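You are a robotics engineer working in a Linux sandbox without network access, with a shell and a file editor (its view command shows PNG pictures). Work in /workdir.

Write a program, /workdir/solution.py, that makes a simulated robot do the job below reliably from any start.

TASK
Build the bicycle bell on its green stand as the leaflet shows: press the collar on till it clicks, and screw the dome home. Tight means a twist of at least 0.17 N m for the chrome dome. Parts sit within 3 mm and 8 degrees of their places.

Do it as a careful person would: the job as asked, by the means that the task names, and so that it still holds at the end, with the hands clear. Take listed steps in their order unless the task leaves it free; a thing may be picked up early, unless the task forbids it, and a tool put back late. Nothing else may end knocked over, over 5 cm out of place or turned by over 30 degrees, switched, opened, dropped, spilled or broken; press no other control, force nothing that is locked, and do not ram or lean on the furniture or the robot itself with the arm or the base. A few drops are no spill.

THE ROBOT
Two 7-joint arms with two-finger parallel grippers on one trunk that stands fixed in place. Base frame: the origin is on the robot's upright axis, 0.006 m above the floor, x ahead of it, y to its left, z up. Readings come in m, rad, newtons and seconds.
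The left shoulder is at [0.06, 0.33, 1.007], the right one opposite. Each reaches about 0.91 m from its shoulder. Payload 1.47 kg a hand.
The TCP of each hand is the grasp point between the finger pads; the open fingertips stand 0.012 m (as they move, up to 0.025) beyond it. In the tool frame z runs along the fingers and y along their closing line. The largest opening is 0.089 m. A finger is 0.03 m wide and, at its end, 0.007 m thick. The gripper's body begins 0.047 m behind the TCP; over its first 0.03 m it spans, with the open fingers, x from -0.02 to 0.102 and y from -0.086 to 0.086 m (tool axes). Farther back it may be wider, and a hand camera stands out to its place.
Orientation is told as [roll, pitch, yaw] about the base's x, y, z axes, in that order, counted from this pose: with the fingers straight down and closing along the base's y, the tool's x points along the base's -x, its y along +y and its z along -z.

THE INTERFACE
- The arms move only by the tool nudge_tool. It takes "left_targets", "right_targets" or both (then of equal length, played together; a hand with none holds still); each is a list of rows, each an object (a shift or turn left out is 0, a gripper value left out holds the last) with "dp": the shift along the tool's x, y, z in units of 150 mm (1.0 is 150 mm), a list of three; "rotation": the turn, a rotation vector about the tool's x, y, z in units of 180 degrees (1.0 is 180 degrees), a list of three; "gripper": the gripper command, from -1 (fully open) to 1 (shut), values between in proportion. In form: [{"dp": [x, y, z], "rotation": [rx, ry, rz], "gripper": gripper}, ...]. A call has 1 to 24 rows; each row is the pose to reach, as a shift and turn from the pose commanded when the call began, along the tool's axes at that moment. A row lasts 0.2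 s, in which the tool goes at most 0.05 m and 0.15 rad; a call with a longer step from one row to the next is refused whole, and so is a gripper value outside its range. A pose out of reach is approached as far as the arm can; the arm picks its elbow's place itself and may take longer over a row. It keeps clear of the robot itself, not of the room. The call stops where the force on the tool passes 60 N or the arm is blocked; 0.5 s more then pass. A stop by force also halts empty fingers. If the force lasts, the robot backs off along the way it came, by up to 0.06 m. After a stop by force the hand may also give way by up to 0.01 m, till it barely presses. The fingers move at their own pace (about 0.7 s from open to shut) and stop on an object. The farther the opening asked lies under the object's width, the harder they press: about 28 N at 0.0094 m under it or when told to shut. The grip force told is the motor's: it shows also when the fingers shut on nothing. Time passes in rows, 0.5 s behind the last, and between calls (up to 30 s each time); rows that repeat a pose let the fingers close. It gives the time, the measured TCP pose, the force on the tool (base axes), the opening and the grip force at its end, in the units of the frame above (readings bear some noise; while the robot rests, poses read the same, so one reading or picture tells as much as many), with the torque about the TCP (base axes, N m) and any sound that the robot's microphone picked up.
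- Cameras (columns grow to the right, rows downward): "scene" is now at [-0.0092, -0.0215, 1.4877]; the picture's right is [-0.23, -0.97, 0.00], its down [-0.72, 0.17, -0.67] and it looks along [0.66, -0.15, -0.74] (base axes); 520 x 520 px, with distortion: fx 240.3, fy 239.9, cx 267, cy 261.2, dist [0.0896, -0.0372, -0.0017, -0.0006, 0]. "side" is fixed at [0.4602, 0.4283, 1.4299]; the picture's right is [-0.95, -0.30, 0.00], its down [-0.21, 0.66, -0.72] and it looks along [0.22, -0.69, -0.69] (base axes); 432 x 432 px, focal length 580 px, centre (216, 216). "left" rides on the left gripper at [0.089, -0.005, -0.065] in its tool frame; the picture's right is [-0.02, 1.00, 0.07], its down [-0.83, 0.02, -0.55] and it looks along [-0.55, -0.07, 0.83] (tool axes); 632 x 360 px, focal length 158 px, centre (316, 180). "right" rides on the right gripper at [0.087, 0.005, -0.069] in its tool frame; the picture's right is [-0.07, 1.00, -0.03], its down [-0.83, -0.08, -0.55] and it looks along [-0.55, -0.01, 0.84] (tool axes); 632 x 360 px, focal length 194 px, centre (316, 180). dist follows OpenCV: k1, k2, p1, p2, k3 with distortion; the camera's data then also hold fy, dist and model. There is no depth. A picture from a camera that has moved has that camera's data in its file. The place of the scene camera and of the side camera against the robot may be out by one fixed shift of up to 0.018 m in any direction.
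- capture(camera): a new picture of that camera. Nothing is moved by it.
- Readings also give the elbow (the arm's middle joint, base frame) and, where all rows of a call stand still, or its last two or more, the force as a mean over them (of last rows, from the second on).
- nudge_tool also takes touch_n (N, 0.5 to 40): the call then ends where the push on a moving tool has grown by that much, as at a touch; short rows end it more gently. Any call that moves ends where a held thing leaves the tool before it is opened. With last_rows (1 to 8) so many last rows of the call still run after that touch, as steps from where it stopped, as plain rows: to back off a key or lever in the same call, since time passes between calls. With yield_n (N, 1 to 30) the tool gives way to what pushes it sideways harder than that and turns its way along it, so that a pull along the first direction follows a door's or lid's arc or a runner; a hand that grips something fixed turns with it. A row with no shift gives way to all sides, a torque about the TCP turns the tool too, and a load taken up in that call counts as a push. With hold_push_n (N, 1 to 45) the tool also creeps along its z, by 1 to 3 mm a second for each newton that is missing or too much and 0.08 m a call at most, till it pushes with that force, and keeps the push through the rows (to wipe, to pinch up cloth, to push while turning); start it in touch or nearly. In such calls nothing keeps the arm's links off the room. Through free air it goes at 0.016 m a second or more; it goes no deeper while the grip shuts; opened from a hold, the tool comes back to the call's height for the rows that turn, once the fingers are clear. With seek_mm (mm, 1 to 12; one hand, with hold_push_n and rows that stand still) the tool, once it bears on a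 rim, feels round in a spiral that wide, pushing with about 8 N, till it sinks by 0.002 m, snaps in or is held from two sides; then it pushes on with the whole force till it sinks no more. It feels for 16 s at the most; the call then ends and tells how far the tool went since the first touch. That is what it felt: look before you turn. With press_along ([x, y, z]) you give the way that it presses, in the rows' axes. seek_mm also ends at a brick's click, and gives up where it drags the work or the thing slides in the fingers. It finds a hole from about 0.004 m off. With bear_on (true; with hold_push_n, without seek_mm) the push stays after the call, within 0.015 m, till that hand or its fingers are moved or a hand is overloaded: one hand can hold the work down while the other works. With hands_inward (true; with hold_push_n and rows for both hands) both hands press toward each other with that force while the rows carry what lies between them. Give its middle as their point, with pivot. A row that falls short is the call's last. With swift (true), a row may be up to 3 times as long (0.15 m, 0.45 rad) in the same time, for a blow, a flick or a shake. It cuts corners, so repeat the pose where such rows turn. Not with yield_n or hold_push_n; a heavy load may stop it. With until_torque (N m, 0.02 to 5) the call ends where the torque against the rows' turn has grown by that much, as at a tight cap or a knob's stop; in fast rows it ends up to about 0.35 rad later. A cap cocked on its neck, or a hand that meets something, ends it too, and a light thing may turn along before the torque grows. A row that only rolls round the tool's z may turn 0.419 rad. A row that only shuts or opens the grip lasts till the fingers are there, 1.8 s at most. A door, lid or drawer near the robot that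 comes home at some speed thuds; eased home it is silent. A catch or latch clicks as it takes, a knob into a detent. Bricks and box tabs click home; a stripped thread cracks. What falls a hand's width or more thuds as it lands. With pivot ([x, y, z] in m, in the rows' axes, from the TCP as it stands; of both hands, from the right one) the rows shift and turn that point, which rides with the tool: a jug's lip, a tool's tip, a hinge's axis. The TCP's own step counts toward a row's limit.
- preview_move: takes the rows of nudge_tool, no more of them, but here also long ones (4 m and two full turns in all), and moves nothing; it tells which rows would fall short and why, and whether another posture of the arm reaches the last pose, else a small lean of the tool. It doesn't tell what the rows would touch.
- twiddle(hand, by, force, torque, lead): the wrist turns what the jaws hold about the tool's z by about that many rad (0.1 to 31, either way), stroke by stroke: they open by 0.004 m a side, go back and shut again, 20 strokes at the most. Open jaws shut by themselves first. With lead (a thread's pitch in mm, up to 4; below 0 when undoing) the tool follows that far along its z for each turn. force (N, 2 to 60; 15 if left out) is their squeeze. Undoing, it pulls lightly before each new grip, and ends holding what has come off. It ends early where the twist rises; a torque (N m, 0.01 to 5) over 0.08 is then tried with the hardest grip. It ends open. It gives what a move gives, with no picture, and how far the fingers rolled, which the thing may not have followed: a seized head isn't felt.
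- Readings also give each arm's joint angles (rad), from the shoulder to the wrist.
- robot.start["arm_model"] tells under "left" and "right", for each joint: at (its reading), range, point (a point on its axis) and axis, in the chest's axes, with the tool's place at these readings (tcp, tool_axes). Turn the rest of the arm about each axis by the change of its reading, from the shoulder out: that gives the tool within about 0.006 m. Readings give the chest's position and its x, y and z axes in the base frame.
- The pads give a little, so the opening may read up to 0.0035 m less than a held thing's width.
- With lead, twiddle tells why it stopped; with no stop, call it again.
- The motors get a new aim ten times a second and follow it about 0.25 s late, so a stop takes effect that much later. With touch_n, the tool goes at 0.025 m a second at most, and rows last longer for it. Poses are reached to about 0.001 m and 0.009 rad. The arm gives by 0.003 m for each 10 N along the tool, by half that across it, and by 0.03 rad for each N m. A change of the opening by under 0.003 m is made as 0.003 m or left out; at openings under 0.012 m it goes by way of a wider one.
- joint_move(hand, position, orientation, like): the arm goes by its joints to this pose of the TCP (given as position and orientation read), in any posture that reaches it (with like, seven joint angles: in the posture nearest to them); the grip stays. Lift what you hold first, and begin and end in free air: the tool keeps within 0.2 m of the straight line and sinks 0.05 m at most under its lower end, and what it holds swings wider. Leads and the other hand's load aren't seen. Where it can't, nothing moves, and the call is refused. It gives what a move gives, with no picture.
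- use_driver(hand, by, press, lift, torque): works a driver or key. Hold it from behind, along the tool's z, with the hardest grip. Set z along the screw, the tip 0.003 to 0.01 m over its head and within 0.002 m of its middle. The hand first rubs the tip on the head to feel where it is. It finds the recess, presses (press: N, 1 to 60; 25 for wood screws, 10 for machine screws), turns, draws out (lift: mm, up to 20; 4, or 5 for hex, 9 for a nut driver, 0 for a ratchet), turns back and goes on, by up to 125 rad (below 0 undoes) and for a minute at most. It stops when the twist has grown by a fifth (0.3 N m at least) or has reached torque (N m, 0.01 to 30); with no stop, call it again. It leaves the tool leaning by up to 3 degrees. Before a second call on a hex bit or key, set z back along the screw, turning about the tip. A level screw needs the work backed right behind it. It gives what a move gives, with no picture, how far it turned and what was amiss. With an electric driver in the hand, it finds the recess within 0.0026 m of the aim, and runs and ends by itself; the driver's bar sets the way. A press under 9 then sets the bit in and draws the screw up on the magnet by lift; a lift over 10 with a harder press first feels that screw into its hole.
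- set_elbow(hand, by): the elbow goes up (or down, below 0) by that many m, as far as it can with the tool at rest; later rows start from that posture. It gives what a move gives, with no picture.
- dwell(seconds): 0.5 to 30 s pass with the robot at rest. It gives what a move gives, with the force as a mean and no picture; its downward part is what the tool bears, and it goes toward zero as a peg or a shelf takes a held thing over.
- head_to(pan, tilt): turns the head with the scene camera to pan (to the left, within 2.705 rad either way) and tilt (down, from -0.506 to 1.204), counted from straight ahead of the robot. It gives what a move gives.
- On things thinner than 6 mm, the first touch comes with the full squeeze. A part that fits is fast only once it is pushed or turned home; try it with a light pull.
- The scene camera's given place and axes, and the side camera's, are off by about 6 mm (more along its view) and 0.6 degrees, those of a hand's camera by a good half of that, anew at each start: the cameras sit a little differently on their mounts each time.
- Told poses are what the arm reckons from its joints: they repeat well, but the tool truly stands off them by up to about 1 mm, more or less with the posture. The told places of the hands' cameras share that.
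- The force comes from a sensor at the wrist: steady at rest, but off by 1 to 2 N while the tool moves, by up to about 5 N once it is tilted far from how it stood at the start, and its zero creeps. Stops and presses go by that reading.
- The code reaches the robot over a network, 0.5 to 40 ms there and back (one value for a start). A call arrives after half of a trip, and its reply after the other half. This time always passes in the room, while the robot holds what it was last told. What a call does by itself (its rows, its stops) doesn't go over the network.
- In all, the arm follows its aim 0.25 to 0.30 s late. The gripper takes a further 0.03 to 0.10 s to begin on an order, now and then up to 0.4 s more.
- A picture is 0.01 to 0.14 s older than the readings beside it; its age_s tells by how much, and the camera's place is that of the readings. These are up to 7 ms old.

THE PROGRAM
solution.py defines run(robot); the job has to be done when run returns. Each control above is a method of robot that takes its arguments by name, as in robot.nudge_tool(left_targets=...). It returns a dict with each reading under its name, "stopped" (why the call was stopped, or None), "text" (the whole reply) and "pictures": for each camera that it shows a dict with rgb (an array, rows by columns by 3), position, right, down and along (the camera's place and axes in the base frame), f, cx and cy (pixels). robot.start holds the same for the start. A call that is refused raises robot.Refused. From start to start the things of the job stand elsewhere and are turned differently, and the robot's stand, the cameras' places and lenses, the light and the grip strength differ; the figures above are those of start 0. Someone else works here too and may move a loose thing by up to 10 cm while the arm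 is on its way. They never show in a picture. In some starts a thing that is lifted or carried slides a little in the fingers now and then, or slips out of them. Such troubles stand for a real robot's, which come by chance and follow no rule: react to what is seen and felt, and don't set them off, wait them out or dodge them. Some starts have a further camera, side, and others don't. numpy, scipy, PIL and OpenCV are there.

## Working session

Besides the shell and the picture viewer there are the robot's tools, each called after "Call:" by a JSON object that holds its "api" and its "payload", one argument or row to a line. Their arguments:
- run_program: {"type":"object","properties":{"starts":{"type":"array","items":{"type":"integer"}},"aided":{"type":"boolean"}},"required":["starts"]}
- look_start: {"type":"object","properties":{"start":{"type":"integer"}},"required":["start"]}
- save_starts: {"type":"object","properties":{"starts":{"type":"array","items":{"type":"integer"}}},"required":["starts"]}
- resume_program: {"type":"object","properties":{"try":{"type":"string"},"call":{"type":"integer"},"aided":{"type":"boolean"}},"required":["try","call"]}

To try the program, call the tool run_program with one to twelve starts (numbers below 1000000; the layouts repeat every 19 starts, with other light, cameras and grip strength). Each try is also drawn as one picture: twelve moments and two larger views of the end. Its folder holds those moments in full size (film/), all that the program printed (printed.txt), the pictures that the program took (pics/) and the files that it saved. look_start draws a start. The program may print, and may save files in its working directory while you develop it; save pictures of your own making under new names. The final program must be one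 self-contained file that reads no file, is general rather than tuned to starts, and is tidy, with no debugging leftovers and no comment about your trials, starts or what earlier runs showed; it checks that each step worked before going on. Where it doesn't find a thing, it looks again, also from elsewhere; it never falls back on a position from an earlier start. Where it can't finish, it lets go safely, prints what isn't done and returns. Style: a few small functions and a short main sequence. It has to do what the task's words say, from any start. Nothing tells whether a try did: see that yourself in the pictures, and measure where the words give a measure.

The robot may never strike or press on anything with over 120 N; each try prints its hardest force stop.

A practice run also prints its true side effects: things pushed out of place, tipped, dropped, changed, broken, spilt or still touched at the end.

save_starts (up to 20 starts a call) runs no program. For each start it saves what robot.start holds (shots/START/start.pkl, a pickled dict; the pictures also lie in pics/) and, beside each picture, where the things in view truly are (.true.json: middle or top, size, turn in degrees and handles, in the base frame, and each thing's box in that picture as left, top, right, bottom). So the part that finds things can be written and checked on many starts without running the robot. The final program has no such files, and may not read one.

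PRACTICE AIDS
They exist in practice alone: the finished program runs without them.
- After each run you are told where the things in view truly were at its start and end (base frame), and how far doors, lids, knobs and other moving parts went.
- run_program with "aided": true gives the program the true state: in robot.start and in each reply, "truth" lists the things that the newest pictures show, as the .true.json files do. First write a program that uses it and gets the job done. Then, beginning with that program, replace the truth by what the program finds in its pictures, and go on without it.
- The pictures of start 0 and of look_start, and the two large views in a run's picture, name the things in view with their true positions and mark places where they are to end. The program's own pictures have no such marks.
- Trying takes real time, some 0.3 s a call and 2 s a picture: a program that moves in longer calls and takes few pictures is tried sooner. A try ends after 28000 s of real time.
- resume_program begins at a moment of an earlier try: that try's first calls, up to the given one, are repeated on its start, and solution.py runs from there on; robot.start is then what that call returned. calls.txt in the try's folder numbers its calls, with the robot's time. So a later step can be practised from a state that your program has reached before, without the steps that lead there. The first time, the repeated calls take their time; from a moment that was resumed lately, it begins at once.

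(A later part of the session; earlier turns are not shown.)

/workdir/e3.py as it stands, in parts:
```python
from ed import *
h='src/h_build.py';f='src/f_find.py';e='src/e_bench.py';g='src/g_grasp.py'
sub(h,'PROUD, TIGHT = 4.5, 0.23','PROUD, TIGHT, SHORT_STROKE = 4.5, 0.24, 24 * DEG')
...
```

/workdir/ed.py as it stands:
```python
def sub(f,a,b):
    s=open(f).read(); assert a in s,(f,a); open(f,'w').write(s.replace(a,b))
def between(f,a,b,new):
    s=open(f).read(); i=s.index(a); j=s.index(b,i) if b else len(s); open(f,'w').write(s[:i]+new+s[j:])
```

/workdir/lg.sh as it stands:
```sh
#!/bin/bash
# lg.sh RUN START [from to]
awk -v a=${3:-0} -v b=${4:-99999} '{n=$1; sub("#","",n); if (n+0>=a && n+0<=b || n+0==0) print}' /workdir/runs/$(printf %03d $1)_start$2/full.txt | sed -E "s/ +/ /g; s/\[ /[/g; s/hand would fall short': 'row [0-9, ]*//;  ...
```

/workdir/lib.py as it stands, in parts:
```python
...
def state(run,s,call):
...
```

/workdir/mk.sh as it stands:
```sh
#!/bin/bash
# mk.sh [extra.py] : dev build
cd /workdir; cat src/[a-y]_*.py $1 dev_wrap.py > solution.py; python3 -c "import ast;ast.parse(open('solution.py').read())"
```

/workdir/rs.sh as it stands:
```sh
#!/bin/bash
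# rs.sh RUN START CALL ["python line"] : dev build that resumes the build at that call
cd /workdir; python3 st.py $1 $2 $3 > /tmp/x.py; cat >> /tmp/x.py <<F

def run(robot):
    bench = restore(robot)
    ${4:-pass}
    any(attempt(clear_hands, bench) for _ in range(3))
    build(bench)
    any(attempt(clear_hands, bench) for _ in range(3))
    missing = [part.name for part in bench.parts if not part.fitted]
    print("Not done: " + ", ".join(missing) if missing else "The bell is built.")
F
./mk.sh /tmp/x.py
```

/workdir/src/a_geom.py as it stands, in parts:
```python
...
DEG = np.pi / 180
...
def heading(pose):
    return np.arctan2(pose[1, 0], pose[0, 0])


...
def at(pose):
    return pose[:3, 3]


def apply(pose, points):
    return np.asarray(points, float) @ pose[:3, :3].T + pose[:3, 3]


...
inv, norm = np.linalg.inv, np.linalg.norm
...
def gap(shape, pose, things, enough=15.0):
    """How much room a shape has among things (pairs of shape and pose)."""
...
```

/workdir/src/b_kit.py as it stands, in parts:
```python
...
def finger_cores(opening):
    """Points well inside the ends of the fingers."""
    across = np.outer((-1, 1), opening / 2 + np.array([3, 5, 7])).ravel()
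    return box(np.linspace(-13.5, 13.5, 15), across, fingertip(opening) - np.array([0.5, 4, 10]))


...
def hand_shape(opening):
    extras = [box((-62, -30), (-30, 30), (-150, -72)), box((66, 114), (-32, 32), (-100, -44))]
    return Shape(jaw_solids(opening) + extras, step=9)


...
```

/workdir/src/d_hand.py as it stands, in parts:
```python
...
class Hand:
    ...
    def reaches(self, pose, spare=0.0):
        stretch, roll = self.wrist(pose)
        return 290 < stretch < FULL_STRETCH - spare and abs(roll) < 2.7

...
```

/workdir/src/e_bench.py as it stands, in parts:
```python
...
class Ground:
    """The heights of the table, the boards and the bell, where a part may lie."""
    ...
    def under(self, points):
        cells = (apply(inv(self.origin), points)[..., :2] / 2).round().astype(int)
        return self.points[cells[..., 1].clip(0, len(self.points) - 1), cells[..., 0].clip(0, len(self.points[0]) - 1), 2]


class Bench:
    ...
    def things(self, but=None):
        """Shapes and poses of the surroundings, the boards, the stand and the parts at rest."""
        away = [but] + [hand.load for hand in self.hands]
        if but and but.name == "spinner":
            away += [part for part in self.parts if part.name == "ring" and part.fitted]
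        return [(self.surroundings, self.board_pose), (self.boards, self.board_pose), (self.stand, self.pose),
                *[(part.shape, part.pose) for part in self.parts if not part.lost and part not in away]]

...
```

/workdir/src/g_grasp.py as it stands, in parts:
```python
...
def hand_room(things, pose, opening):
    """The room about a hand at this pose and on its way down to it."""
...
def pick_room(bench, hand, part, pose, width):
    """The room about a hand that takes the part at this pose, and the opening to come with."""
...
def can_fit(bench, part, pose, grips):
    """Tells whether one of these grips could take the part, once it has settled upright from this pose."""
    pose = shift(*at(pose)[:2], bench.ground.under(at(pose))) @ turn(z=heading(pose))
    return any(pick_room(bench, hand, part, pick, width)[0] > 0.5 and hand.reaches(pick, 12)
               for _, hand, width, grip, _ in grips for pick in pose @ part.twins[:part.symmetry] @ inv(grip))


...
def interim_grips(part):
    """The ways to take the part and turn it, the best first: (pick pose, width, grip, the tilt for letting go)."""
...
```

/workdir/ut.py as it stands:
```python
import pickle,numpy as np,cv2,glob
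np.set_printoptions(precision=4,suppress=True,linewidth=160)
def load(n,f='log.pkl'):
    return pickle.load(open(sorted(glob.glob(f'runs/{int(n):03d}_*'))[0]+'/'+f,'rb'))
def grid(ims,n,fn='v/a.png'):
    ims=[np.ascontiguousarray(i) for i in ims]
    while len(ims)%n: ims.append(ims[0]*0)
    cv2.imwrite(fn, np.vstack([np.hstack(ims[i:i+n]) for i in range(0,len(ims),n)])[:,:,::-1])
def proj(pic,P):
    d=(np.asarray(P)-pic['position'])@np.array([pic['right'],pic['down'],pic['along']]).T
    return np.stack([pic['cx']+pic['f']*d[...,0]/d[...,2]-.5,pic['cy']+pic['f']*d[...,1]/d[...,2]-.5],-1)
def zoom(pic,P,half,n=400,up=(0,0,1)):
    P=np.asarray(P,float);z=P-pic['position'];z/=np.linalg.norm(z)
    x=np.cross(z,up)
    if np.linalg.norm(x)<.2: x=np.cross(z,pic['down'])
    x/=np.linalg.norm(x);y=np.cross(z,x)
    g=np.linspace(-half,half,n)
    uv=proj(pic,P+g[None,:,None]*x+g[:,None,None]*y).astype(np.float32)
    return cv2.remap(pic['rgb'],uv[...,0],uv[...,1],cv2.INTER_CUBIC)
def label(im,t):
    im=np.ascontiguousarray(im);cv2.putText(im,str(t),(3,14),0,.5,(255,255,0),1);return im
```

View /workdir/v/a.png

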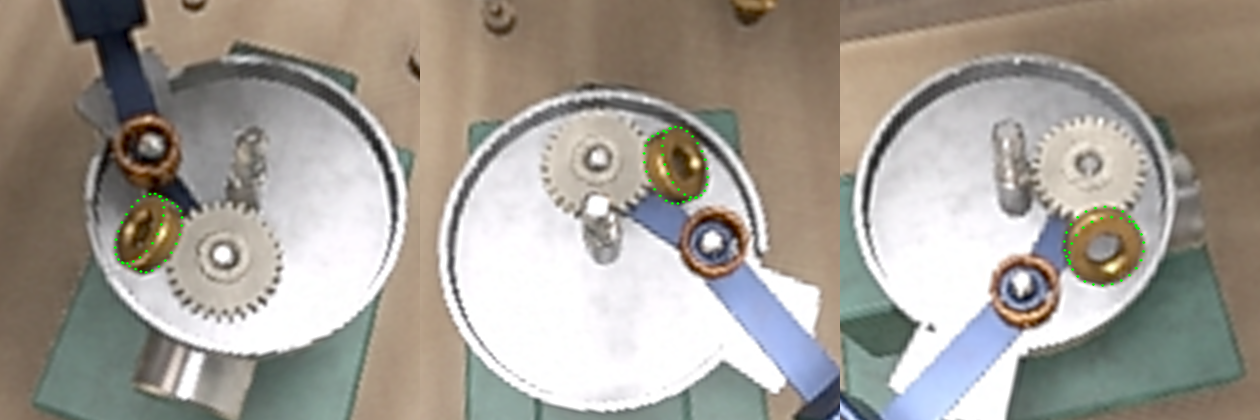

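```bash
cd /workdir && cat > t31.py <<'E'
from lib import *
b,V=state(31,56,80);del V
for i in (2,1,4):
    p=b.parts[i];p.fitted=False;b.ground=Ground(b);t=time.time();R=[]
    for pick,width,grip,tilt in interim_grips(p):
        c=apply(pick,finger_cores(width))
        if np.any(c[:,2]<b.ground.under(c)):continue
        R.append((round(gap(hand_shape(round(width)),pick,b.things(p),4),2),round(hand_room(b.things(),pick,width+5),2),[round(float(pick_room(b,h,p,pick,width)[0]),2) for h in b.hands],[bool(h.reaches(pick,4)) for h in b.hands],round(heading(inv(b.pose)@pick)/DEG),round(np.arcsin(pick[2,0])/DEG),at(grip).round()))
    print(p.name,len(R),time.time()-t)
    for r in sorted(R,key=lambda r:-min(r[0],r[1]))[:5]:print(*r)
    if i==1:p.lost=True
    else:p.fitted=True
E
OMP_NUM_THREADS=1 python3 t31.py
```

```text
cog 935 8.002907037734985
0.46 0.51 [0.0, 0.46] [False, True] -138 -18 [17. -0. 30.]
0.46 0.51 [0.46, 0.46] [True, True] 42 18 [-17.   0.  30.]
0.79 0.45 [0.64, 0.64] [True, True] -153 -24 [18. -0. 30.]
0.79 0.45 [0.64, 0.64] [True, True] 27 24 [-18.   0.  30.]
0.58 0.44 [0.0, 0.58] [False, True] -123 -12 [17.  0. 30.]
spring 1257 9.73379111289978
1.97 1.87 [1.87, 1.87] [True, True] 73 60 [-20.   0.  25.]
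1.72 1.17 [0.0, 0.0] [False, False] -92 42 [-19.  -0.  27.]
1.72 1.17 [0.0, 0.0] [False, False] -92 48 [-19.  -0.  26.]
2.11 1.13 [0.0, 0.0] [False, False] -92 36 [-19.  -0.  27.]
1.13 1.87 [1.13, 1.13] [True, True] 73 54 [-20.   0.  26.]
ring 211 2.0583951473236084
0.58 0.57 [0.0, 0.0] [False, False] -60 54 [-19.   0.  22.]
0.44 0.4 [0.0, 0.0] [False, False] -60 48 [-19.   0.  22.]
0.29 0.24 [0.0, 0.0] [False, False] -60 42 [-19.   0.  23.]
0.22 0.22 [0.0, 0.0] [False, False] -46 48 [-19.   0.  23.]
0.15 0.27 [0.0, 0.0] [False, False] -60 36 [-19.   0.  23.]
```

```bash
cd /workdir && python3 - <<'E'
from ed import sub
sub('src/g_grasp.py','''    """Tells whether one of these grips could take the part, once it has settled upright from this pose."""''','''    """Tells whether one of these grips, if any is known, could take the part once it has settled upright."""''')
sub('src/g_grasp.py','''    return any(pick_room(bench, hand, part, pick, width)[0] > 0.5 and hand.reaches(pick, 12)
               for _, hand, width, grip, _ in grips for pick in pose @ part.twins[:part.symmetry] @ inv(grip))''','''    return not grips or any(pick_room(bench, hand, part, pick, width)[0] > 0.5 and hand.reaches(pick, 12)
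                            for _, hand, width, grip, _ in grips
                            for pick in pose @ part.twins[:part.symmetry] @ inv(grip))''')
E
./rs.sh 29 56 444 "bench.parts[4].pose = bench.pose @ shift(10, -10, 90); bench.parts[4].goes = 6"
```

```text
(no output)
```

Call:
{"api": "resume_program", "payload": {
  "try": "029_start56",
  "call": 444,
  "aided": true
}}

```text
start 56: the program ran to its end; ended at 1340 s after 240 calls; force stops 0; side effects: none; picture: runs/032_start56/film.png
truly, at the start (base frame, m): thumb lever middle [0.642, 0.073, 0.77], turned -108.0 degrees; lever spring middle [0.713, -0.048, 0.77], turned 57.0 degrees; cog middle [0.641, -0.042, 0.77], turned 92.0 degrees; spinner middle [0.564, 0.091, 0.758], turned -119.0 degrees; striker ring middle [0.622, -0.205, 0.77], turned 78.0 degrees; striker ring middle [0.618, -0.253, 0.77], turned -92.0 degrees; collar middle [0.696, -0.226, 0.764], turned -86.0 degrees; chrome dome middle [0.675, -0.393, 0.759], turned 3.0 degrees; bell base middle [0.671, -0.127, 0.803], turned -95.0 degrees; bicycle bell board middle [0.667, -0.127, 0.76], turned -95.0 degrees; black lock nut middle [0.605, 0.184, 0.768], turned -91.0 degrees; hub cone middle [0.663, 0.183, 0.77], turned -91.0 degrees; snap ring middle [0.655, 0.255, 0.769], turned -91.0 degrees
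truly, at the end (base frame, m): thumb lever middle [0.651, -0.116, 0.83], turned -95.0 degrees; cog middle [0.671, -0.14, 0.825], turned 78.0 degrees; spinner middle [0.672, -0.127, 0.83], turned 84.0 degrees; collar middle [0.696, -0.226, 0.764], turned -86.0 degrees; chrome dome middle [0.675, -0.393, 0.759], turned 3.0 degrees; lock washer middle [0.596, 0.238, 0.769], turned -91.0 degrees; black lock nut middle [0.605, 0.184, 0.768], turned -91.0 degrees; hub cone middle [0.663, 0.183, 0.77], turned -91.0 degrees; snap ring middle [0.655, 0.255, 0.769], turned -91.0 degrees; hub sprocket middle [0.64, 0.343, 0.769], turned -91.0 degrees; driver middle [0.733, 0.191, 0.771], turned -91.0 degrees; ball cage middle [0.737, 0.27, 0.77], turned -91.0 degrees; ball ring middle [0.736, 0.353, 0.766], turned -91.0 degrees; axle stand middle [0.708, 0.451, 0.821], turned -91.0 degrees; hub gear board middle [0.68, 0.448, 0.761], turned -91.0 degrees
 a place cannot be seen
Trouble: a place cannot be seen
Trouble: a place cannot be seen
Trouble: a place cannot be seen
Trouble: a place cannot be seen
Trouble: a place cannot be seen
Trouble: a place cannot be seen
Trouble: a place cannot be seen
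Trouble: a place cannot be seen
Trouble: a place cannot be seen
Trouble: a place cannot be seen
Trouble: a place cannot be seen
Trouble: a place cannot be seen
Trouble: a place cannot be seen
Trouble: a place cannot be seen
Not done: ring, collar, dome
```

```bash
cd /workdir && ./mk.sh && W=200 ./lg.sh 32 56 | tail -120
```

```text
#24 stand 0.68 1 [0.01 0. ] 0.06
#24 lever 0.51 0.58 True
#24 spinner -0.16 0.47 True
#24 search ring [0.25 0.41 0.29 0.1 ] [81.4 -44.2 2.3] lean 23 | true d [0.7 0.8 5.5] tilt 0
#35 confirm ring 0.42 [82. -43.7 2.2] lean 22 | true d [0.5 0.7 5.6] tilt 0
#36 plan ring right interim w 12.68 21.68 tilt [-7. 6.] ends 2 at [143. -0. 0.] yaw 105 grip [-16. -0. 26.] room 0.3
#40 hover 0.35 False [-0.03 -0.13 -0. ]
#46 closed 12.3 12.68 [0.5 -0.3 0.7]
#47 lifted 12.3 [0. 0. -0.1]
#52 set down -0.61 [0.5 -0.3 0.8]
#64 confirm ring 0.57 [142.2 -0. -0. ] lean 0 | true d [-0.2 0.2 -0.4] tilt 0
#65 plan ring right FIT w 12.68 26.68 tilt [-0. 0.] ends 0 at [-17. -0. 73.] yaw 0 grip [0. -0. 25.] room 0.71
#69 hover 0.63 True [0.03 -0.69 0. ]
#75 closed 12.9 12.68 [1. -0.5 1.2]
#76 lifted 12.9 [0.1 -0.1 -0.1]
#81 stand 0.63 1 [-0.01 -0.13] 0.35
#81 in hand [0.6 0.3 0.35 0.46 0.44 0.38] [0.04 0.01 0.01]
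#81 held [-17.9 -0.3 83.4] lean 0 | true d [-0.1 0.7 -0.7] tilt 0
 #85 nudge_tool row 5: touch {} 
#86 lowered [0.41 0.6 1.98] [1.2 0.1 5.8]
#98 stand 0.69 1 [0.08 0.2 ] -0.25
#98 review ring [0.43 0.44 0.4 ] [-0.22 -0.27 3.29] 0.13 [-17.8 -0.4 76.2] lean 0 | true d [-0. 0.7 -0.5] tilt 3
#98 lever 0.24 0.59 True
#98 spinner -0.62 0.46 True
#107 confirm ring 0.46 [-18.7 -0.4 72.9] lean 0 | true d [-0.1 -0.2 -1.3] tilt 3
#117 confirm ring 0.12 [80.5 -44.4 -0. ] lean 0 | true d [52.5 94.8 71.6] tilt 3
#137 stand 0.64 1 [-0.34 -0.14] -0.3
#137 edge -274.0 [0.49 0.19 -0. ] 0.14
#137 search ring [0.24 0.15 0.12 0.09] [129.6 -43.5 -0. ] lean 0 | true d [56. 143.4 71.6] tilt 3
Trouble: a place cannot be seen
Trouble: a place cannot be seen
Trouble: a place cannot be seen
Trouble: a place cannot be seen
Trouble: a place cannot be seen
Trouble: a place cannot be seen
Trouble: a place cannot be seen
Trouble: a place cannot be seen
Trouble: a place cannot be seen
Trouble: a place cannot be seen
Trouble: a place cannot be seen
Trouble: a place cannot be seen
Trouble: a place cannot be seen
Trouble: a place cannot be seen
Trouble: a place cannot be seen
Trouble: a place cannot be seen
Not done: ring, collar, dome
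```

```bash
cd /workdir && wc -l src/*.py && cat src/a_geom.py src/b_kit.py
```

```text
  161 src/a_geom.py
  159 src/b_kit.py
  123 src/c_vision.py
  163 src/d_hand.py
  190 src/e_bench.py
  360 src/f_find.py
  305 src/g_grasp.py
  377 src/h_build.py
 1838 total
"""Builds the bicycle bell: lever, spring, cog, spinner, two rings, collar and dome.

Things are located by laying their outlines over the hand cameras' pictures.
Poses are 4 x 4 matrices in the base frame, and all lengths are in millimetres.
"""
import contextlib
import dataclasses
import functools
import itertools

import cv2
import numpy as np
from scipy.ndimage import maximum_filter
from scipy.spatial import ConvexHull
from scipy.spatial.transform import Rotation

UP = np.array([0.0, 0.0, 1.0])
DEG = np.pi / 180
CHANCE = np.random.default_rng(0)


class Trouble(Exception):
    """A step did not work."""


# ---------------------------------------------------------------- geometry

def shift(x=0.0, y=0.0, z=0.0):
    pose = np.eye(4)
    pose[:3, 3] = x, y, z
    return pose


def turn(x=0.0, y=0.0, z=0.0):
    pose = np.eye(4)
    pose[:3, :3] = cv2.Rodrigues(np.array([x, y, z], float))[0]
    return pose


def nudge(change):
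    """A small move: three shifts and three turns in degrees."""
    return shift(*change[:3]) @ turn(*np.asarray(change[3:6]) * DEG)


def about(point, move):
    return shift(*point) @ move @ shift(*-point)


def turn_of(pose):
    return Rotation.from_matrix(pose[:3, :3]).as_rotvec()


def heading(pose):
    return np.arctan2(pose[1, 0], pose[0, 0])


def lean(pose):
    return np.arccos(np.clip(pose[2, 2], -1, 1))


def at(pose):
    return pose[:3, 3]


def apply(pose, points):
    return np.asarray(points, float) @ pose[:3, :3].T + pose[:3, 3]


def unit(vectors):
    return vectors / (norm(vectors, axis=-1, keepdims=True) + 1e-12)


inv, norm = np.linalg.inv, np.linalg.norm
DOWN = turn(y=np.pi)


def box(xs, ys, zs):
    return np.array(list(itertools.product(xs, ys, zs)), float)


def plane(xs, ys, z):
    return np.stack(np.broadcast_arrays(np.arange(*xs), np.arange(*ys)[:, None], z), axis=2).astype(float)


def prism(corners, zs):
    return np.array([(x, y, z) for x, y in corners for z in zs], float)


def lathe(*profile, x=0.0, y=0.0, sides=24):
    """The corners of a round body, from its (radius, height) profile."""
    angles = np.arange(sides) * 2 * np.pi / sides
    grow = 1 + (np.pi / sides) ** 2 / 3
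    return np.array([(x + grow * r * np.cos(a), y + grow * r * np.sin(a), z) for r, z in profile for a in angles])


def circle(radius, z, start=0, end=360, sides=24):
    angles = np.linspace(start, end, sides + 1) * DEG
    return np.stack([radius * np.cos(angles), radius * np.sin(angles), np.full(sides + 1, z)], axis=1)


class Shape:
    """A body of convex solids. Marks are lines on faces that look up; screens are solids without edges."""

    def __init__(self, solids, marks=(), screens=(), size=1.0, step=1.2):
        hulls = [ConvexHull(size * solid) for solid in (*solids, *screens)]
        planes = [np.unique(hull.equations.round(4), axis=0) for hull in hulls]
        self.planes = np.vstack(planes)
        self.firsts = np.cumsum([0] + [len(group) for group in planes[:-1]])
        edges = [(size * a, size * b, np.array([UP, UP]), True) for mark in marks for a, b in zip(mark, mark[1:])]
        for hull in hulls[:len(solids)]:
            for face, others in enumerate(hull.neighbors):
                for other in others[others > face]:
                    ends = hull.points[np.intersect1d(hull.simplices[face], hull.simplices[other])]
                    normals = hull.equations[[face, other], :3]
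                    if normals[0] @ normals[1] < 0.99999:
                        edges.append((*ends, normals, normals[0] @ normals[1] < 0.75))
        samples = []
        for a, b, normals, sharp in edges:
            count = max(1, round(norm(b - a) / step))
            samples += [(a + (b - a) * (n + 0.5) / count, unit(b - a), normals, sharp) for n in range(count)]
        self.points, self.tangents, self.normals, self.sharp = map(np.array, zip(*samples))
        skin = np.vstack([hull.points for hull in hulls] + [self.points])
        self.sparse = skin[np.unique((skin / 2.5).round(), axis=0, return_index=True)[1]]
        self.middle = (skin.min(0) + skin.max(0)) / 2
        self.radius = norm(skin - self.middle, axis=1).max()

    def exits(self, points, eye):
        """At what share of the way from each point to the eye the body is left; 0 if it is not in the way."""
        near = norm(np.cross(unit(points - eye), self.middle - eye), axis=1) < self.radius
        rate = (eye - points[near]) @ self.planes[:, :3].T + 1e-12
        cut = -(points[near] @ self.planes[:, :3].T + self.planes[:, 3] + 0.03) / rate
        enter = np.maximum.reduceat(np.where(rate < 0, cut, 0).clip(0), self.firsts, axis=1)
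        leave = np.minimum.reduceat(np.where(rate > 0, cut, 1).clip(max=1), self.firsts, axis=1)
        shares = np.zeros(len(points))
        shares[near] = (leave * (enter < leave)).max(1)
        return shares

    def hides(self, points, eye):
        return self.exits(points, eye) > 0

    def outline(self, eye):
        """The indices of the edge samples that show from the eye."""
        facing = np.einsum("nfk,nk->nf", self.normals, eye - self.points) > 0
        shown = np.flatnonzero((facing[:, 0] != facing[:, 1]) | self.sharp & facing.any(1))
        return shown[~self.hides(self.points[shown], eye)]

    def distances(self, points):
        """About how far the points lie outside the body."""
        heights = points @ self.planes[:, :3].T + self.planes[:, 3]
        return np.maximum.reduceat(heights, self.firsts, axis=1).min(1)


def gap(shape, pose, things, enough=15.0):
    """How much room a shape has among things (pairs of shape and pose)."""
    room = enough
    for other, place in things:
        relative = inv(pose) @ place
        if shape.distances(apply(relative, [other.middle]))[0] - other.radius < room:
            room = min(room, shape.distances(apply(relative, other.sparse)).min(),
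                       other.distances(apply(inv(relative), shape.sparse)).min())
    return room


# ---------------------------------------------------------------- the kit
# The stand's frame has its origin on the board under the post, x to the right and y toward the leaflet.
# A part's frame has its origin at the lower end of its bore. The figures are those of a kit of size 1.

FOOT, FLOOR, RIM, SHOULDER, POST_TOP = 19.1, 63.2, 69.3, 77.5, 90.3
LEVER_PIN, COG_PIN, PIN_TOP = (-2.0, -18.25), (13.72, 0.0), 73.8
SPINNER_ARM, BAR, COLLAR = 17.2, 14.5, 7.6
ROUND = 24
BOARD_X, BOARD_Y, BOARD_THICKNESS = (-222.6, 222.6), (-101.0, 91.0), 12.2
PEGS = [("spring", -86, 35.7, 6.0, 6.0), ("cog", -86, -40.5, 5.0, 4.2), ("collar", 86, 30, 5.8, 4.6),
        ("ring", 86, -46, 8.2, 4.7), ("ring", 136, -46, 8.2, 4.7), (None, -159, -51, 6, 3.5), (None, -154, 30, 6, 3)]

# Mean and spread of the parts' tints, counted from a grey as bright as the board.
LOOKS = {"lever": ((-0.8, -0.11, -0.22), (0.45, 0.11, 0.13)), "spring": ((-0.55, 0.38, 0.46), (0.4, 0.12, 0.22)),
         "cog": ((0.3, 0.03, 0.05), (0.3, 0.035, 0.05)), "spinner": ((-0.8, 1.15, 0.06), (0.55, 0.4, 0.35)),
         "ring": ((-0.35, 0.22, 0.66), (0.5, 0.08, 0.24)), "collar": ((-0.95, 0.06, 0.05), (0.42, 0.055, 0.085)),
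         "dome": ((-0.08, 0.0, 0.01), (0.35, 0.05, 0.045))}


def stand_shape(size):
    def pin(radius, bottom, top, x=0.0, y=0.0):
        return lathe((radius, bottom), (radius, top - 0.9), (radius - 0.9, top), x=x, y=y, sides=12)

    rim = [circle(radius, RIM, -96, 227, 72) for radius in (27.15, 28.35)]
    wall = [np.vstack([circle(r, z, a, a + 19, 1) for r in (27.6, 28.3) for z in (FLOOR - 1, RIM - 0.1)])
            for a in range(-96, 227, 19)]
    tab = prism([(-19.2, -20), (-27.7, -28.3), (-19.4, -35.6), (-9, -38.6), (-6.2, -27)], (FLOOR - 1.8, FLOOR))
    return Shape([box((-45.55, 45.55), (-35.3, 35.3), (0, FOOT)), box((-38.5, -24.8), (-13.7, 13.7), (FOOT, 56.7)),
                  lathe((10.5, -24.8), (10.5, 36.4), x=45.4, sides=16)[:, ::-1],
                  lathe((28.35, 60.5), (27.15, FLOOR), sides=48), tab,
                  pin(2.03, FLOOR, PIN_TOP, *LEVER_PIN), pin(2.03, FLOOR, PIN_TOP, *COG_PIN),
                  lathe((3.2, FLOOR), (3.2, SHOULDER), sides=12), pin(2.58, SHOULDER, POST_TOP)],
                 rim, wall, size, step=1.8)


def board_shape(size):
    return Shape([box(BOARD_X, BOARD_Y, (-BOARD_THICKNESS, 0))], size=size, step=5)


def boards_shape(size, next_edge):
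    """The kit's board and the one to its left."""
    heights = (-size * BOARD_THICKNESS, 0)
    return Shape([box(*size * np.array([BOARD_X, BOARD_Y]), heights), box((-400, next_edge), (-114, 106), heights)],
                 step=2.5)


def surroundings_shape(size, next_edge):
    """What stands about the board: the table, the next kit, the wall, the leaflets and the pegs."""
    table, back = -BOARD_THICKNESS * size, 106
    slope = [(back, table), (back + 150, table + 280), (400, table + 280), (400, table)]
    pegs = [size * lathe((radius, 0), (radius, top), x=x, y=y, sides=10)
            for _, x, y, z, r in PEGS for radius, top in ((r, z), (r - 2.4, z + 3.5))]
    return Shape([box((-900, 600), (-145, 400), (-200, table)), box((-900, next_edge - 25), (-110, 150), (0, 26)),
                  box((-900, -480), (-110, 150), (0, 130)),
                  box((560, 600), (-600, 400), (0, 110)), box((490, 600), (-600, 400), (110, 600)),
                  np.array([(x, y, z) for x in (-900, 340) for y, z in slope]),
                  box((-900, next_edge + 4), (-118, 110), (table, 3)), *pegs], step=20)


class Part:
    """A loose part. A hold is (frame, width): the jaws close along the frame's y, on its origin.

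    The first of the holds is the one for fitting; entry is how far over its seat the part meets its pin,
    and slack how far it slides down by itself. Twins are the moves that leave the part looking as it did.
    """

    def __init__(self, name, size, solids, bore, holds, seat, entry, slack=0.0, symmetry=ROUND, reversible=False):
        self.name, self.symmetry, self.entry, self.slack = name, symmetry, size * entry, slack
        self.shape = Shape(solids, [circle(*bore)] if bore else [], size=size, step=3 if name == "dome" else 1.2)
        self.holds = [(shift(*size * np.array(point)) @ frame, size * width) for point, frame, width in holds]
        self.seat = shift(*size * np.array(seat[:3])) @ turn(z=seat[3] * DEG)
        self.flip = about(self.shape.middle, turn(x=np.pi))
        self.twins = [turn(z=2 * np.pi * n / symmetry) @ over
                      for over in (np.eye(4), self.flip)[:1 + reversible] for n in range(symmetry)]
        cloud = CHANCE.uniform(self.shape.sparse.min(0), self.shape.sparse.max(0), (1500, 3))
        self.flesh = cloud[self.shape.distances(cloud) < 0][:100]
        self.pose, self.lost, self.fitted, self.loose = np.eye(4), True, False, name in ("collar", "dome")
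        self.goes, self.turned, self.false_spots, self.failed_picks = 0, 0.0, [], []

    def middle(self):
        return apply(self.pose, self.shape.middle)


def kit_parts(size):
    """The parts in the leaflet's order."""
    across, along, flat = np.eye(4), turn(z=np.pi / 2), turn(x=np.pi / 2)
    sector = apply(turn(z=10.9 * DEG), prism([(3, -2.8), (3, 2.8), (20.2, 4.2), (20.2, -4.2)], (0, 2)))
    lever = [lathe((3.62, 0), (3.62, 7.2), sides=16), box((-30.6, -3.6), (-4, 4), (0, 2)),
             box((-32.75, -30.6), (-7.7, 7.7), (0, 21)), sector]
    ends = (-SPINNER_ARM, SPINNER_ARM)
    spinner = [lathe((4.76, 0), (4.76, 11.6), sides=16), np.vstack([lathe((6, 11.6), (6, BAR), x=x) for x in ends]),
               *[lathe((1.97, BAR), (1.97, 20.4), (1.4, 21), x=x, sides=12) for x in ends]]
    crown = [(29.5 * np.cos(a) ** 0.89, 7.35 + 15.4 * np.sin(a) ** 0.89) for a in np.linspace(0, 1.4, 7)]
    return [
        Part("lever", size, lever, (2.6, 7.2),
             [*[((-31.7, y, z), along, 2.15) for y, z in ((0, 10), (-3.5, 16.5), (3.5, 16.5))],
              ((-31.7, 0, 16), across, 15.4), ((0, 0, 4.5), across, 7.3), ((0, 0, 3.6), flat, 7.2)],
             (*LEVER_PIN, FLOOR, 35.8), PIN_TOP - FLOOR, symmetry=1),
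        Part("spring", size, [lathe((5.65, 0), (5.65, 8.1))], (4.3, 8.1),
             [((0, 0, 6.4), across, 11.4), ((0, 2.5, 4), flat, 8.1)],
             (*LEVER_PIN, FLOOR + 2, 103), PIN_TOP - FLOOR - 2, slack=2, reversible=True),
        Part("cog", size, [lathe((8.75, 4), (8.75, 9.5)), lathe((4, 0), (4, 10.2), sides=16)], (2.2, 10.2),
             [((0, 0, 8.5), across, 18), ((0, 0, 5.5), across, 18), ((0, 7, 6.75), flat, 5.5)],
             (*COG_PIN, FLOOR, 12), PIN_TOP - FLOOR),
        Part("spinner", size, spinner, (3.52, BAR),
             [((0, 0, 13), across, 12), ((0, 0, 13), along, 46.4), ((0, 0, 5), along, 9.5),
              *[((10, y, 13), flat, 2.9) for y in (-3.5, 3.5)]], (0, 0, FLOOR, 0), POST_TOP - FLOOR, symmetry=2),
        *[Part("ring", size, [lathe((6.55, 0), (6.55, 4.1))], (2.8, 4.1),
               [((0, 0, 2.9), across, 13.4), ((0, 0, 4.6), across, 13.4), ((0, 3, 2), flat, 4.1)],
               (x, 0, FLOOR + BAR, 0), 6.5, reversible=True) for x in ends],
        Part("collar", size, [lathe((6.05, 0), (6.05, COLLAR))], (3.1, COLLAR),
             [((0, 0, 6.3), across, 12), ((0, 0, 1.8), across, 12), ((0, 2.5, COLLAR / 2), flat, COLLAR)],
             (0, 0, FLOOR + BAR, 0), POST_TOP - FLOOR - BAR, slack=4),
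        Part("dome", size, [lathe((29.5, 0), *crown, sides=36)], None, [((0, 0, z), across, 59) for z in (3.8, 6.3)],
             (0, 0, RIM + 1, 98), POST_TOP - RIM - 1)]


def fingertip(opening):
    """How far the fingertips stand beyond the TCP: the fingers swing on links."""
    return np.sqrt(55 ** 2 - (opening / 2 - 9) ** 2) - 30.8


@functools.cache
def finger_cores(opening):
    """Points well inside the ends of the fingers."""
    across = np.outer((-1, 1), opening / 2 + np.array([3, 5, 7])).ravel()
    return box(np.linspace(-13.5, 13.5, 15), across, fingertip(opening) - np.array([0.5, 4, 10]))


@functools.cache
def jaw_solids(opening):
    tip, half, solids = fingertip(opening), opening / 2, []
    for side in (-1, 1):
        links = [box((-16, 16), (half + 2, half + 25), (tip - 42,)), box((-18, 18), (10, half + 48), (tip - 75,))]
        solids += [solid * (1, side, 1) for solid in (box((-15, 15), (half, half + 7), (tip - 42, tip)),
                                                      box((-9, 9), (half, half + 12), (tip - 42, tip - 8)),
                                                      np.vstack(links))]
    return solids + [np.vstack([box((-22, 22), (-45, 45), (-47,)), box((-40, 40), (-62, 62), (-105, -250))])]


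@functools.cache
def jaw_shape(opening):
    return Shape(jaw_solids(opening), step=50)


@functools.cache
def hand_shape(opening):
    extras = [box((-62, -30), (-30, 30), (-150, -72)), box((66, 114), (-32, 32), (-100, -44))]
    return Shape(jaw_solids(opening) + extras, step=9)


def pad_shape(opening):
    """The far and lower edges of the pads' faces, which the hand's own camera sees against the room."""
    tip = fingertip(opening)
    lines = [np.array([(-14.7, y, tip - 30), (-14.7, y, tip - 3)]) for y in (-opening / 2 - 0.15, opening / 2 + 0.15)]
    lines += [np.array([(-12, line[0, 1], tip), (12, line[0, 1], tip)]) for line in lines]
    return Shape([], [line * (-1, 1, -1) for line in lines], [box((0, 1), (0, 1), (300, 301))])
```

```bash
cd /workdir && cat src/c_vision.py src/d_hand.py
```

```text
# ---------------------------------------------------------------- pictures

CONTRASTS = np.array([[0.33, 0.34, 0.33], [1, -1, 0], [0.35, 0.35, -0.7]], np.float32)
TINTS = np.array([[0.33, 0.34, 0.33], [1, -1, 0], [0, 1, -1]], np.float32)
GLARE = 5.45


def camera_pose(picture):
    pose = shift(*1000 * np.array(picture["position"]))
    pose[:3, :3] = np.transpose([picture["right"], picture["down"], picture["along"]])
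    return pose


def sample(image, pixels, how=cv2.INTER_LINEAR):
    """The image's values at an array of (column, row) places."""
    flat = pixels.reshape(-1, 2).astype(np.float32)
    padded = np.vstack([flat, np.zeros((1000 - len(flat) % 1000, 2), np.float32)]).reshape(-1, 1000, 2)
    values = cv2.remap(image, padded, None, how, borderMode=cv2.BORDER_REPLICATE)
    return values.reshape(-1, *image.shape[2:])[:len(flat)].reshape(*pixels.shape[:-1], *image.shape[2:])


class View:
    """A picture from a hand's camera."""

    def __init__(self, picture, hand):
        self.hand, self.rgb, self.focal = hand, picture["rgb"], picture["f"]
        self.centre = np.array([picture["cx"], picture["cy"]]) - 0.5
        self.told_tool = camera_pose(picture) @ inv(hand.told_mount)
        self.opening = hand.opening
        self.contrasts = cv2.GaussianBlur(self.rgb.astype(np.float32) @ CONTRASTS.T, (0, 0), 0.7)
        self.tints = np.log(self.rgb.astype(np.float32) + 8) @ TINTS.T
        self.likeness = {}

    @property
    def tool(self):
        return shift(*self.hand.arm_error) @ self.told_tool

    @property
    def camera(self):
        return self.tool @ self.hand.mount

    def pixels(self, points, pose=np.eye(4)):
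        local = apply(inv(self.camera) @ pose, points)
        return self.centre + self.focal * local[..., :2] / local[..., 2:].clip(1)

    def shows(self, points, screens=()):
        """Which of the points are in the picture, and hidden neither by the jaws nor by the screens."""
        pixels = self.pixels(points)
        shown = ((pixels > 3) & (pixels < np.array(self.rgb.shape[1::-1]) - (4, 50))).all(1)
        for shape, pose in [(jaw_shape(max(0, round(self.opening - 1))), self.tool @ shift(z=0.6)), *screens]:
            shown[shown] = ~shape.hides(apply(inv(pose), points[shown]), apply(inv(pose), at(self.camera)))
        return shown

    def tints_at(self, points, screens=()):
        """Brightness, red over green and green over blue (as logarithms); masked where out of sight."""
        hidden = ~self.shows(points.reshape(-1, 3), screens)
        return np.ma.array(sample(self.tints, self.pixels(points)), mask=hidden.repeat(3))

    def outline(self, shape, pose, screens=()):
        """The visible edge points of a shape, their pixels, and the directions across the edges there."""
        index = shape.outline(apply(inv(pose), at(self.camera)))
        index = index[self.shows(apply(pose, shape.points[index]), screens)] if screens is not None else index
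        points = shape.points[index]
        pixels = self.pixels(points, pose)
        along = unit(self.pixels(points + 0.1 * shape.tangents[index], pose) - pixels)
        return points, pixels, along[:, ::-1] * (1, -1)

    def nearest_edges(self, pixels, across, reach):
        """How far across from each pixel the picture has an edge, and how clear that is (0 to 1)."""
        offsets = np.arange(-reach - 1, reach + 1.1, 0.5)
        line = sample(self.contrasts, pixels[:, None] + offsets[:, None] * across[:, None], cv2.INTER_CUBIC)
        slope = norm(line[:, 2:] - line[:, :-2], axis=2) / (line[..., 0].mean(1, keepdims=True) + 30)
        before, here, after, offsets = slope[:, :-2], slope[:, 1:-1], slope[:, 2:], offsets[2:-2]
        clear = (here >= before) * (here >= after) * here ** 2 / (here ** 2 + 0.06 ** 2)
        best = np.arange(len(pixels)), np.argmax(clear * np.exp(-2 * (offsets / reach) ** 2), axis=1)
        between = (after[best] - before[best]) / (2 * here[best] - before[best] - after[best] + 1e-9)
        return offsets[best[1]] + 0.25 * between.clip(-1, 1), clear[best]

    def agreement(self, shape, pose, screens=()):
        """The share of a shape's outline that lies on edges of the picture."""
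        _, pixels, across = self.outline(shape, pose, screens)
        offsets, clear = self.nearest_edges(pixels, across, 2)
        return np.sum(clear * np.exp(-offsets ** 2)) / (len(pixels) + 3)


def fit(layers, place, spread, reaches):
    """Finds the parameters that put outlines on the pictures' edges.

    A layer is (view, shape, screens), and place(parameters) gives the pose of each. The parameters are
    expected within their spread of zero. Each round looks for edges within one of the reaches (pixels).
    """
    spread = np.asarray(spread, float)
    state = np.zeros(len(spread))
    for reach in reaches:
        matches, clear = [], []
        for (view, shape, screens), pose in zip(layers, place(state * spread)):
            points, pixels, across = view.outline(shape, pose, screens)
            offsets, weights = view.nearest_edges(pixels, across, reach)
            matches.append((view, points, pixels + offsets[:, None] * across, across))
            clear.append(weights)

        def misses(trial):
            return np.concatenate([((view.pixels(points, pose) - edges) * across).sum(1)
                                   for (view, points, edges, across), pose in zip(matches, place(trial * spread))])

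        miss, step = misses(state), np.zeros(len(state))
        slopes = np.array([(misses(state + 1e-3 * axis) - miss) / 1e-3 for axis in np.eye(len(state))])
        for _ in range(6):
            weighted = slopes * np.concatenate(clear) / (1 + ((miss + step @ slopes) / (0.25 * reach)) ** 2) / reach
            step = -np.linalg.solve(weighted @ slopes.T + np.eye(len(state)), weighted @ miss + state)
        state += step
    place(state * spread)
    return state * spread


def fit_pose(views, shape, pose, spread, reaches=(5, 4, 3, 2, 2), screens=()):
    """Refines the pose of a thing at rest; the spread is along and about the base axes."""
    def place(change):
        return [about(apply(pose, shape.middle), nudge(change)) @ pose] * len(views)

    return place(fit([(view, shape, screens) for view in views], place, spread, reaches))[0]


# ---------------------------------------------------------------- the hands

FULL_STRETCH, OPEN = 647.0, 89.0
ELBOW_UP = [0.0, 0.0, 0.0, 1.77, 0.0, 1.37, 1.57]


def above(pose, height):
    """A tool pose raised within the plane of its pads."""
    return shift(*height * unit(UP - pose[2, 1] * pose[:3, 1])) @ pose


class Hand:
    def __init__(self, robot, side):
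        self.robot, self.side = robot, side
        start = robot.start
        self.shoulder = 1000 * (np.array(start["chest position"]) + start["arm_model"][side]["point"][0])
        self.arm_error = np.zeros(3)
        self.read(start)
        self.told_mount = inv(self.pose) @ camera_pose(start["pictures"][side])
        self.mount_error = np.zeros(6)
        self.home = self.backdrops = self.bell = self.load = None
        self.width, self.grip, self.free_force = 0.0, np.eye(4), self.force

    @property
    def mount(self):
        return self.told_mount @ nudge(self.mount_error)

    def set_errors(self, mount_error, arm_error):
        self.mount_error, self.arm_error = mount_error, arm_error
        self.read(self.reply)

    def read(self, reply):
        self.reply = reply
        self.pose = shift(*1000 * np.array(reply[self.side + "_position"]) + self.arm_error)
        self.pose[:3, :3] = Rotation.from_euler("xyz", reply[self.side + "_orientation"]).as_matrix() @ DOWN[:3, :3]
        self.opening = 1000 * reply[self.side + "_opening"]
        self.force = np.array(reply[self.side + "_force"])
        self.torque = np.array(reply[self.side + "_torque"])
        return reply

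    def twist(self, point):
        """The torque on the tool (N m) about the upright axis through a point."""
        return self.torque[2] + np.cross(at(self.pose) - point, self.force)[2] / 1000

    def down(self):
        """The way straight down, in the tool's axes."""
        return list(-self.pose[2, :3])

    def wound_up(self):
        """Tells whether the wrist has flipped over, which leaves it little play."""
        return self.reply[self.side + "_joint angles"][5] < 0

    def unfold(self):
        """Goes home by the joints, into the posture with the elbow up."""
        angles = Rotation.from_matrix((self.home @ DOWN)[:3, :3]).as_euler("xyz")
        self.read(self.robot.joint_move(hand=self.side, position=list(at(self.home) / 1000),
                                        orientation=list(angles), like=ELBOW_UP))

    def wrist(self, pose):
        """How far the wrist is from the shoulder at this pose, and how far the hand is rolled."""
        flange = apply(pose, (0, 0, -247)) - self.shoulder
        forearm = flange - 300 * UP
        outward = unit(forearm - (forearm @ pose[:3, 2]) * pose[:3, 2])
        return norm(flange - 76 * outward), np.arctan2(-outward @ pose[:3, 1], outward @ pose[:3, 0])

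    def reaches(self, pose, spare=0.0):
        stretch, roll = self.wrist(pose)
        return 290 < stretch < FULL_STRETCH - spare and abs(roll) < 2.7

    def raised(self, pose, height):
        """The pose lifted to at least this height, and drawn in as far as the reach asks."""
        pose = shift(z=max(0, height - at(pose)[2])) @ pose
        inward = unit((self.shoulder - at(pose)) * (1, 1, 0))
        return shift(*1.2 * inward * max(0, self.wrist(pose)[0] - FULL_STRETCH)) @ pose

    def line(self, start, end, step=30.0):
        """Poses along the straight way, rolling the way round that the wrist allows."""
        change = inv(start) @ end
        roll = np.arctan2(change[1, 0] - change[0, 1], change[0, 0] + change[1, 1])
        roll += 2 * np.pi * round((self.wrist(end)[1] - self.wrist(start)[1] - roll) / (2 * np.pi))
        swing = turn_of(change @ turn(z=-roll))
        count = int(max(norm(at(change)) / step, (norm(swing) + abs(roll)) / 0.135)) + 1
        return [start @ shift(*at(change) * s) @ turn(*swing * s) @ turn(z=roll * s)
                for s in np.arange(1, count + 1) / count]

    def targets(self, origin, poses, **grip):
        rows, twist = [], np.zeros(3)
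        for step in inv(origin) @ poses:
            short = turn_of(step)
            twist = min(short, short - 2 * np.pi * unit(short), key=lambda way: norm(way - twist))
            rows.append({"dp": list(at(step) / 150), "rotation": list(twist / np.pi), **grip})
        return {self.side + "_targets": rows}

    def can_follow(self, *stations):
        """Asks the robot whether the arm would get through these poses."""
        legs = [self.line(start, end, 50) for start, end in itertools.pairwise((self.pose, *stations))]
        stride = 1 + sum(map(len, legs)) // (24 - len(legs))
        poses = [pose for leg in legs for pose in leg[::-stride][::-1]]
        return "fall short" not in self.robot.preview_move(**self.targets(self.pose, poses))["text"]

    def play(self, poses, opening=None, **options):
        """Runs through the poses; tells whether it did so without a stop."""
        grip = {} if opening is None else {"gripper": float(np.clip(1 - 2 * opening / OPEN, -1, 1))}
        origin = self.pose
        for first in range(0, len(poses), 24):
            batch = poses[first:first + 24]
            self.read(self.robot.nudge_tool(**self.targets(origin, batch, **grip), **options))
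            origin = batch[-1]
            if self.load and ("left the tool" in str(self.reply["stopped"]) or self.opening < 0.4 * self.width):
                self.load.lost = True
                raise Trouble(f"the {self.unload().name} slipped out of the fingers")
            if self.reply["stopped"] or norm(at(self.pose) - at(origin)) > 15:
                return False
        return True

    def glide(self, *stations, step=30.0):
        """Goes through free air by way of these poses, and comes to rest."""
        legs = [self.line(start, end, step) + [end] * 2 for start, end in itertools.pairwise((self.pose, *stations))
                if not np.allclose(start, end)]
        if not self.play(sum(legs, []) + [stations[-1]]):
            raise Trouble(f"the {self.side} hand did not get through ({self.reply['stopped'] or 'out of reach'})")

    def feel(self, pose, force=4.0):
        """Creeps to the pose; tells whether it got there without touching anything."""
        way = at(pose) - at(self.pose)
        shares = np.linspace(1, 0, int(norm(way) / 0.8) + 2)[1:]
        return self.play([shift(*-way * share) @ pose for share in shares] + [pose], touch_n=force)

    def lower(self, pose, heights):
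        """Creeps down in stages, until the same touch is felt twice. Gives the height that is left."""
        for height in heights:
            if not any(self.feel(above(pose, height)) for _ in range(2)):
                break
        return at(self.pose)[2] - at(pose)[2]

    def press(self, force, **options):
        """Pushes straight down with this force."""
        self.play([self.pose] * 10, self.opening, hold_push_n=force, press_along=self.down(), **options)

    def set_jaws(self, opening):
        if abs(opening - self.opening) > 0.5:
            self.play([self.pose] * 4, opening)

    def close_on(self, width):
        self.set_jaws(0)
        say(' closed', self.opening, width, self.force)  #dev
        if abs(self.opening - width) > 2 + 0.06 * width or self.opening < 0.4 * width:
            raise Trouble(f"the jaws closed to {self.opening:.0f} mm on a part of {width:.0f} mm")

    def unload(self):
        part, self.load = self.load, None
        part.pose = self.pose @ self.grip
        return part

    def rest(self):
        self.read(self.robot.dwell(seconds=0.5))

    def look(self):
        self.rest()
        self.free_force = self.force
        return View(self.robot.capture(camera=self.side)["pictures"][self.side], self)
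```

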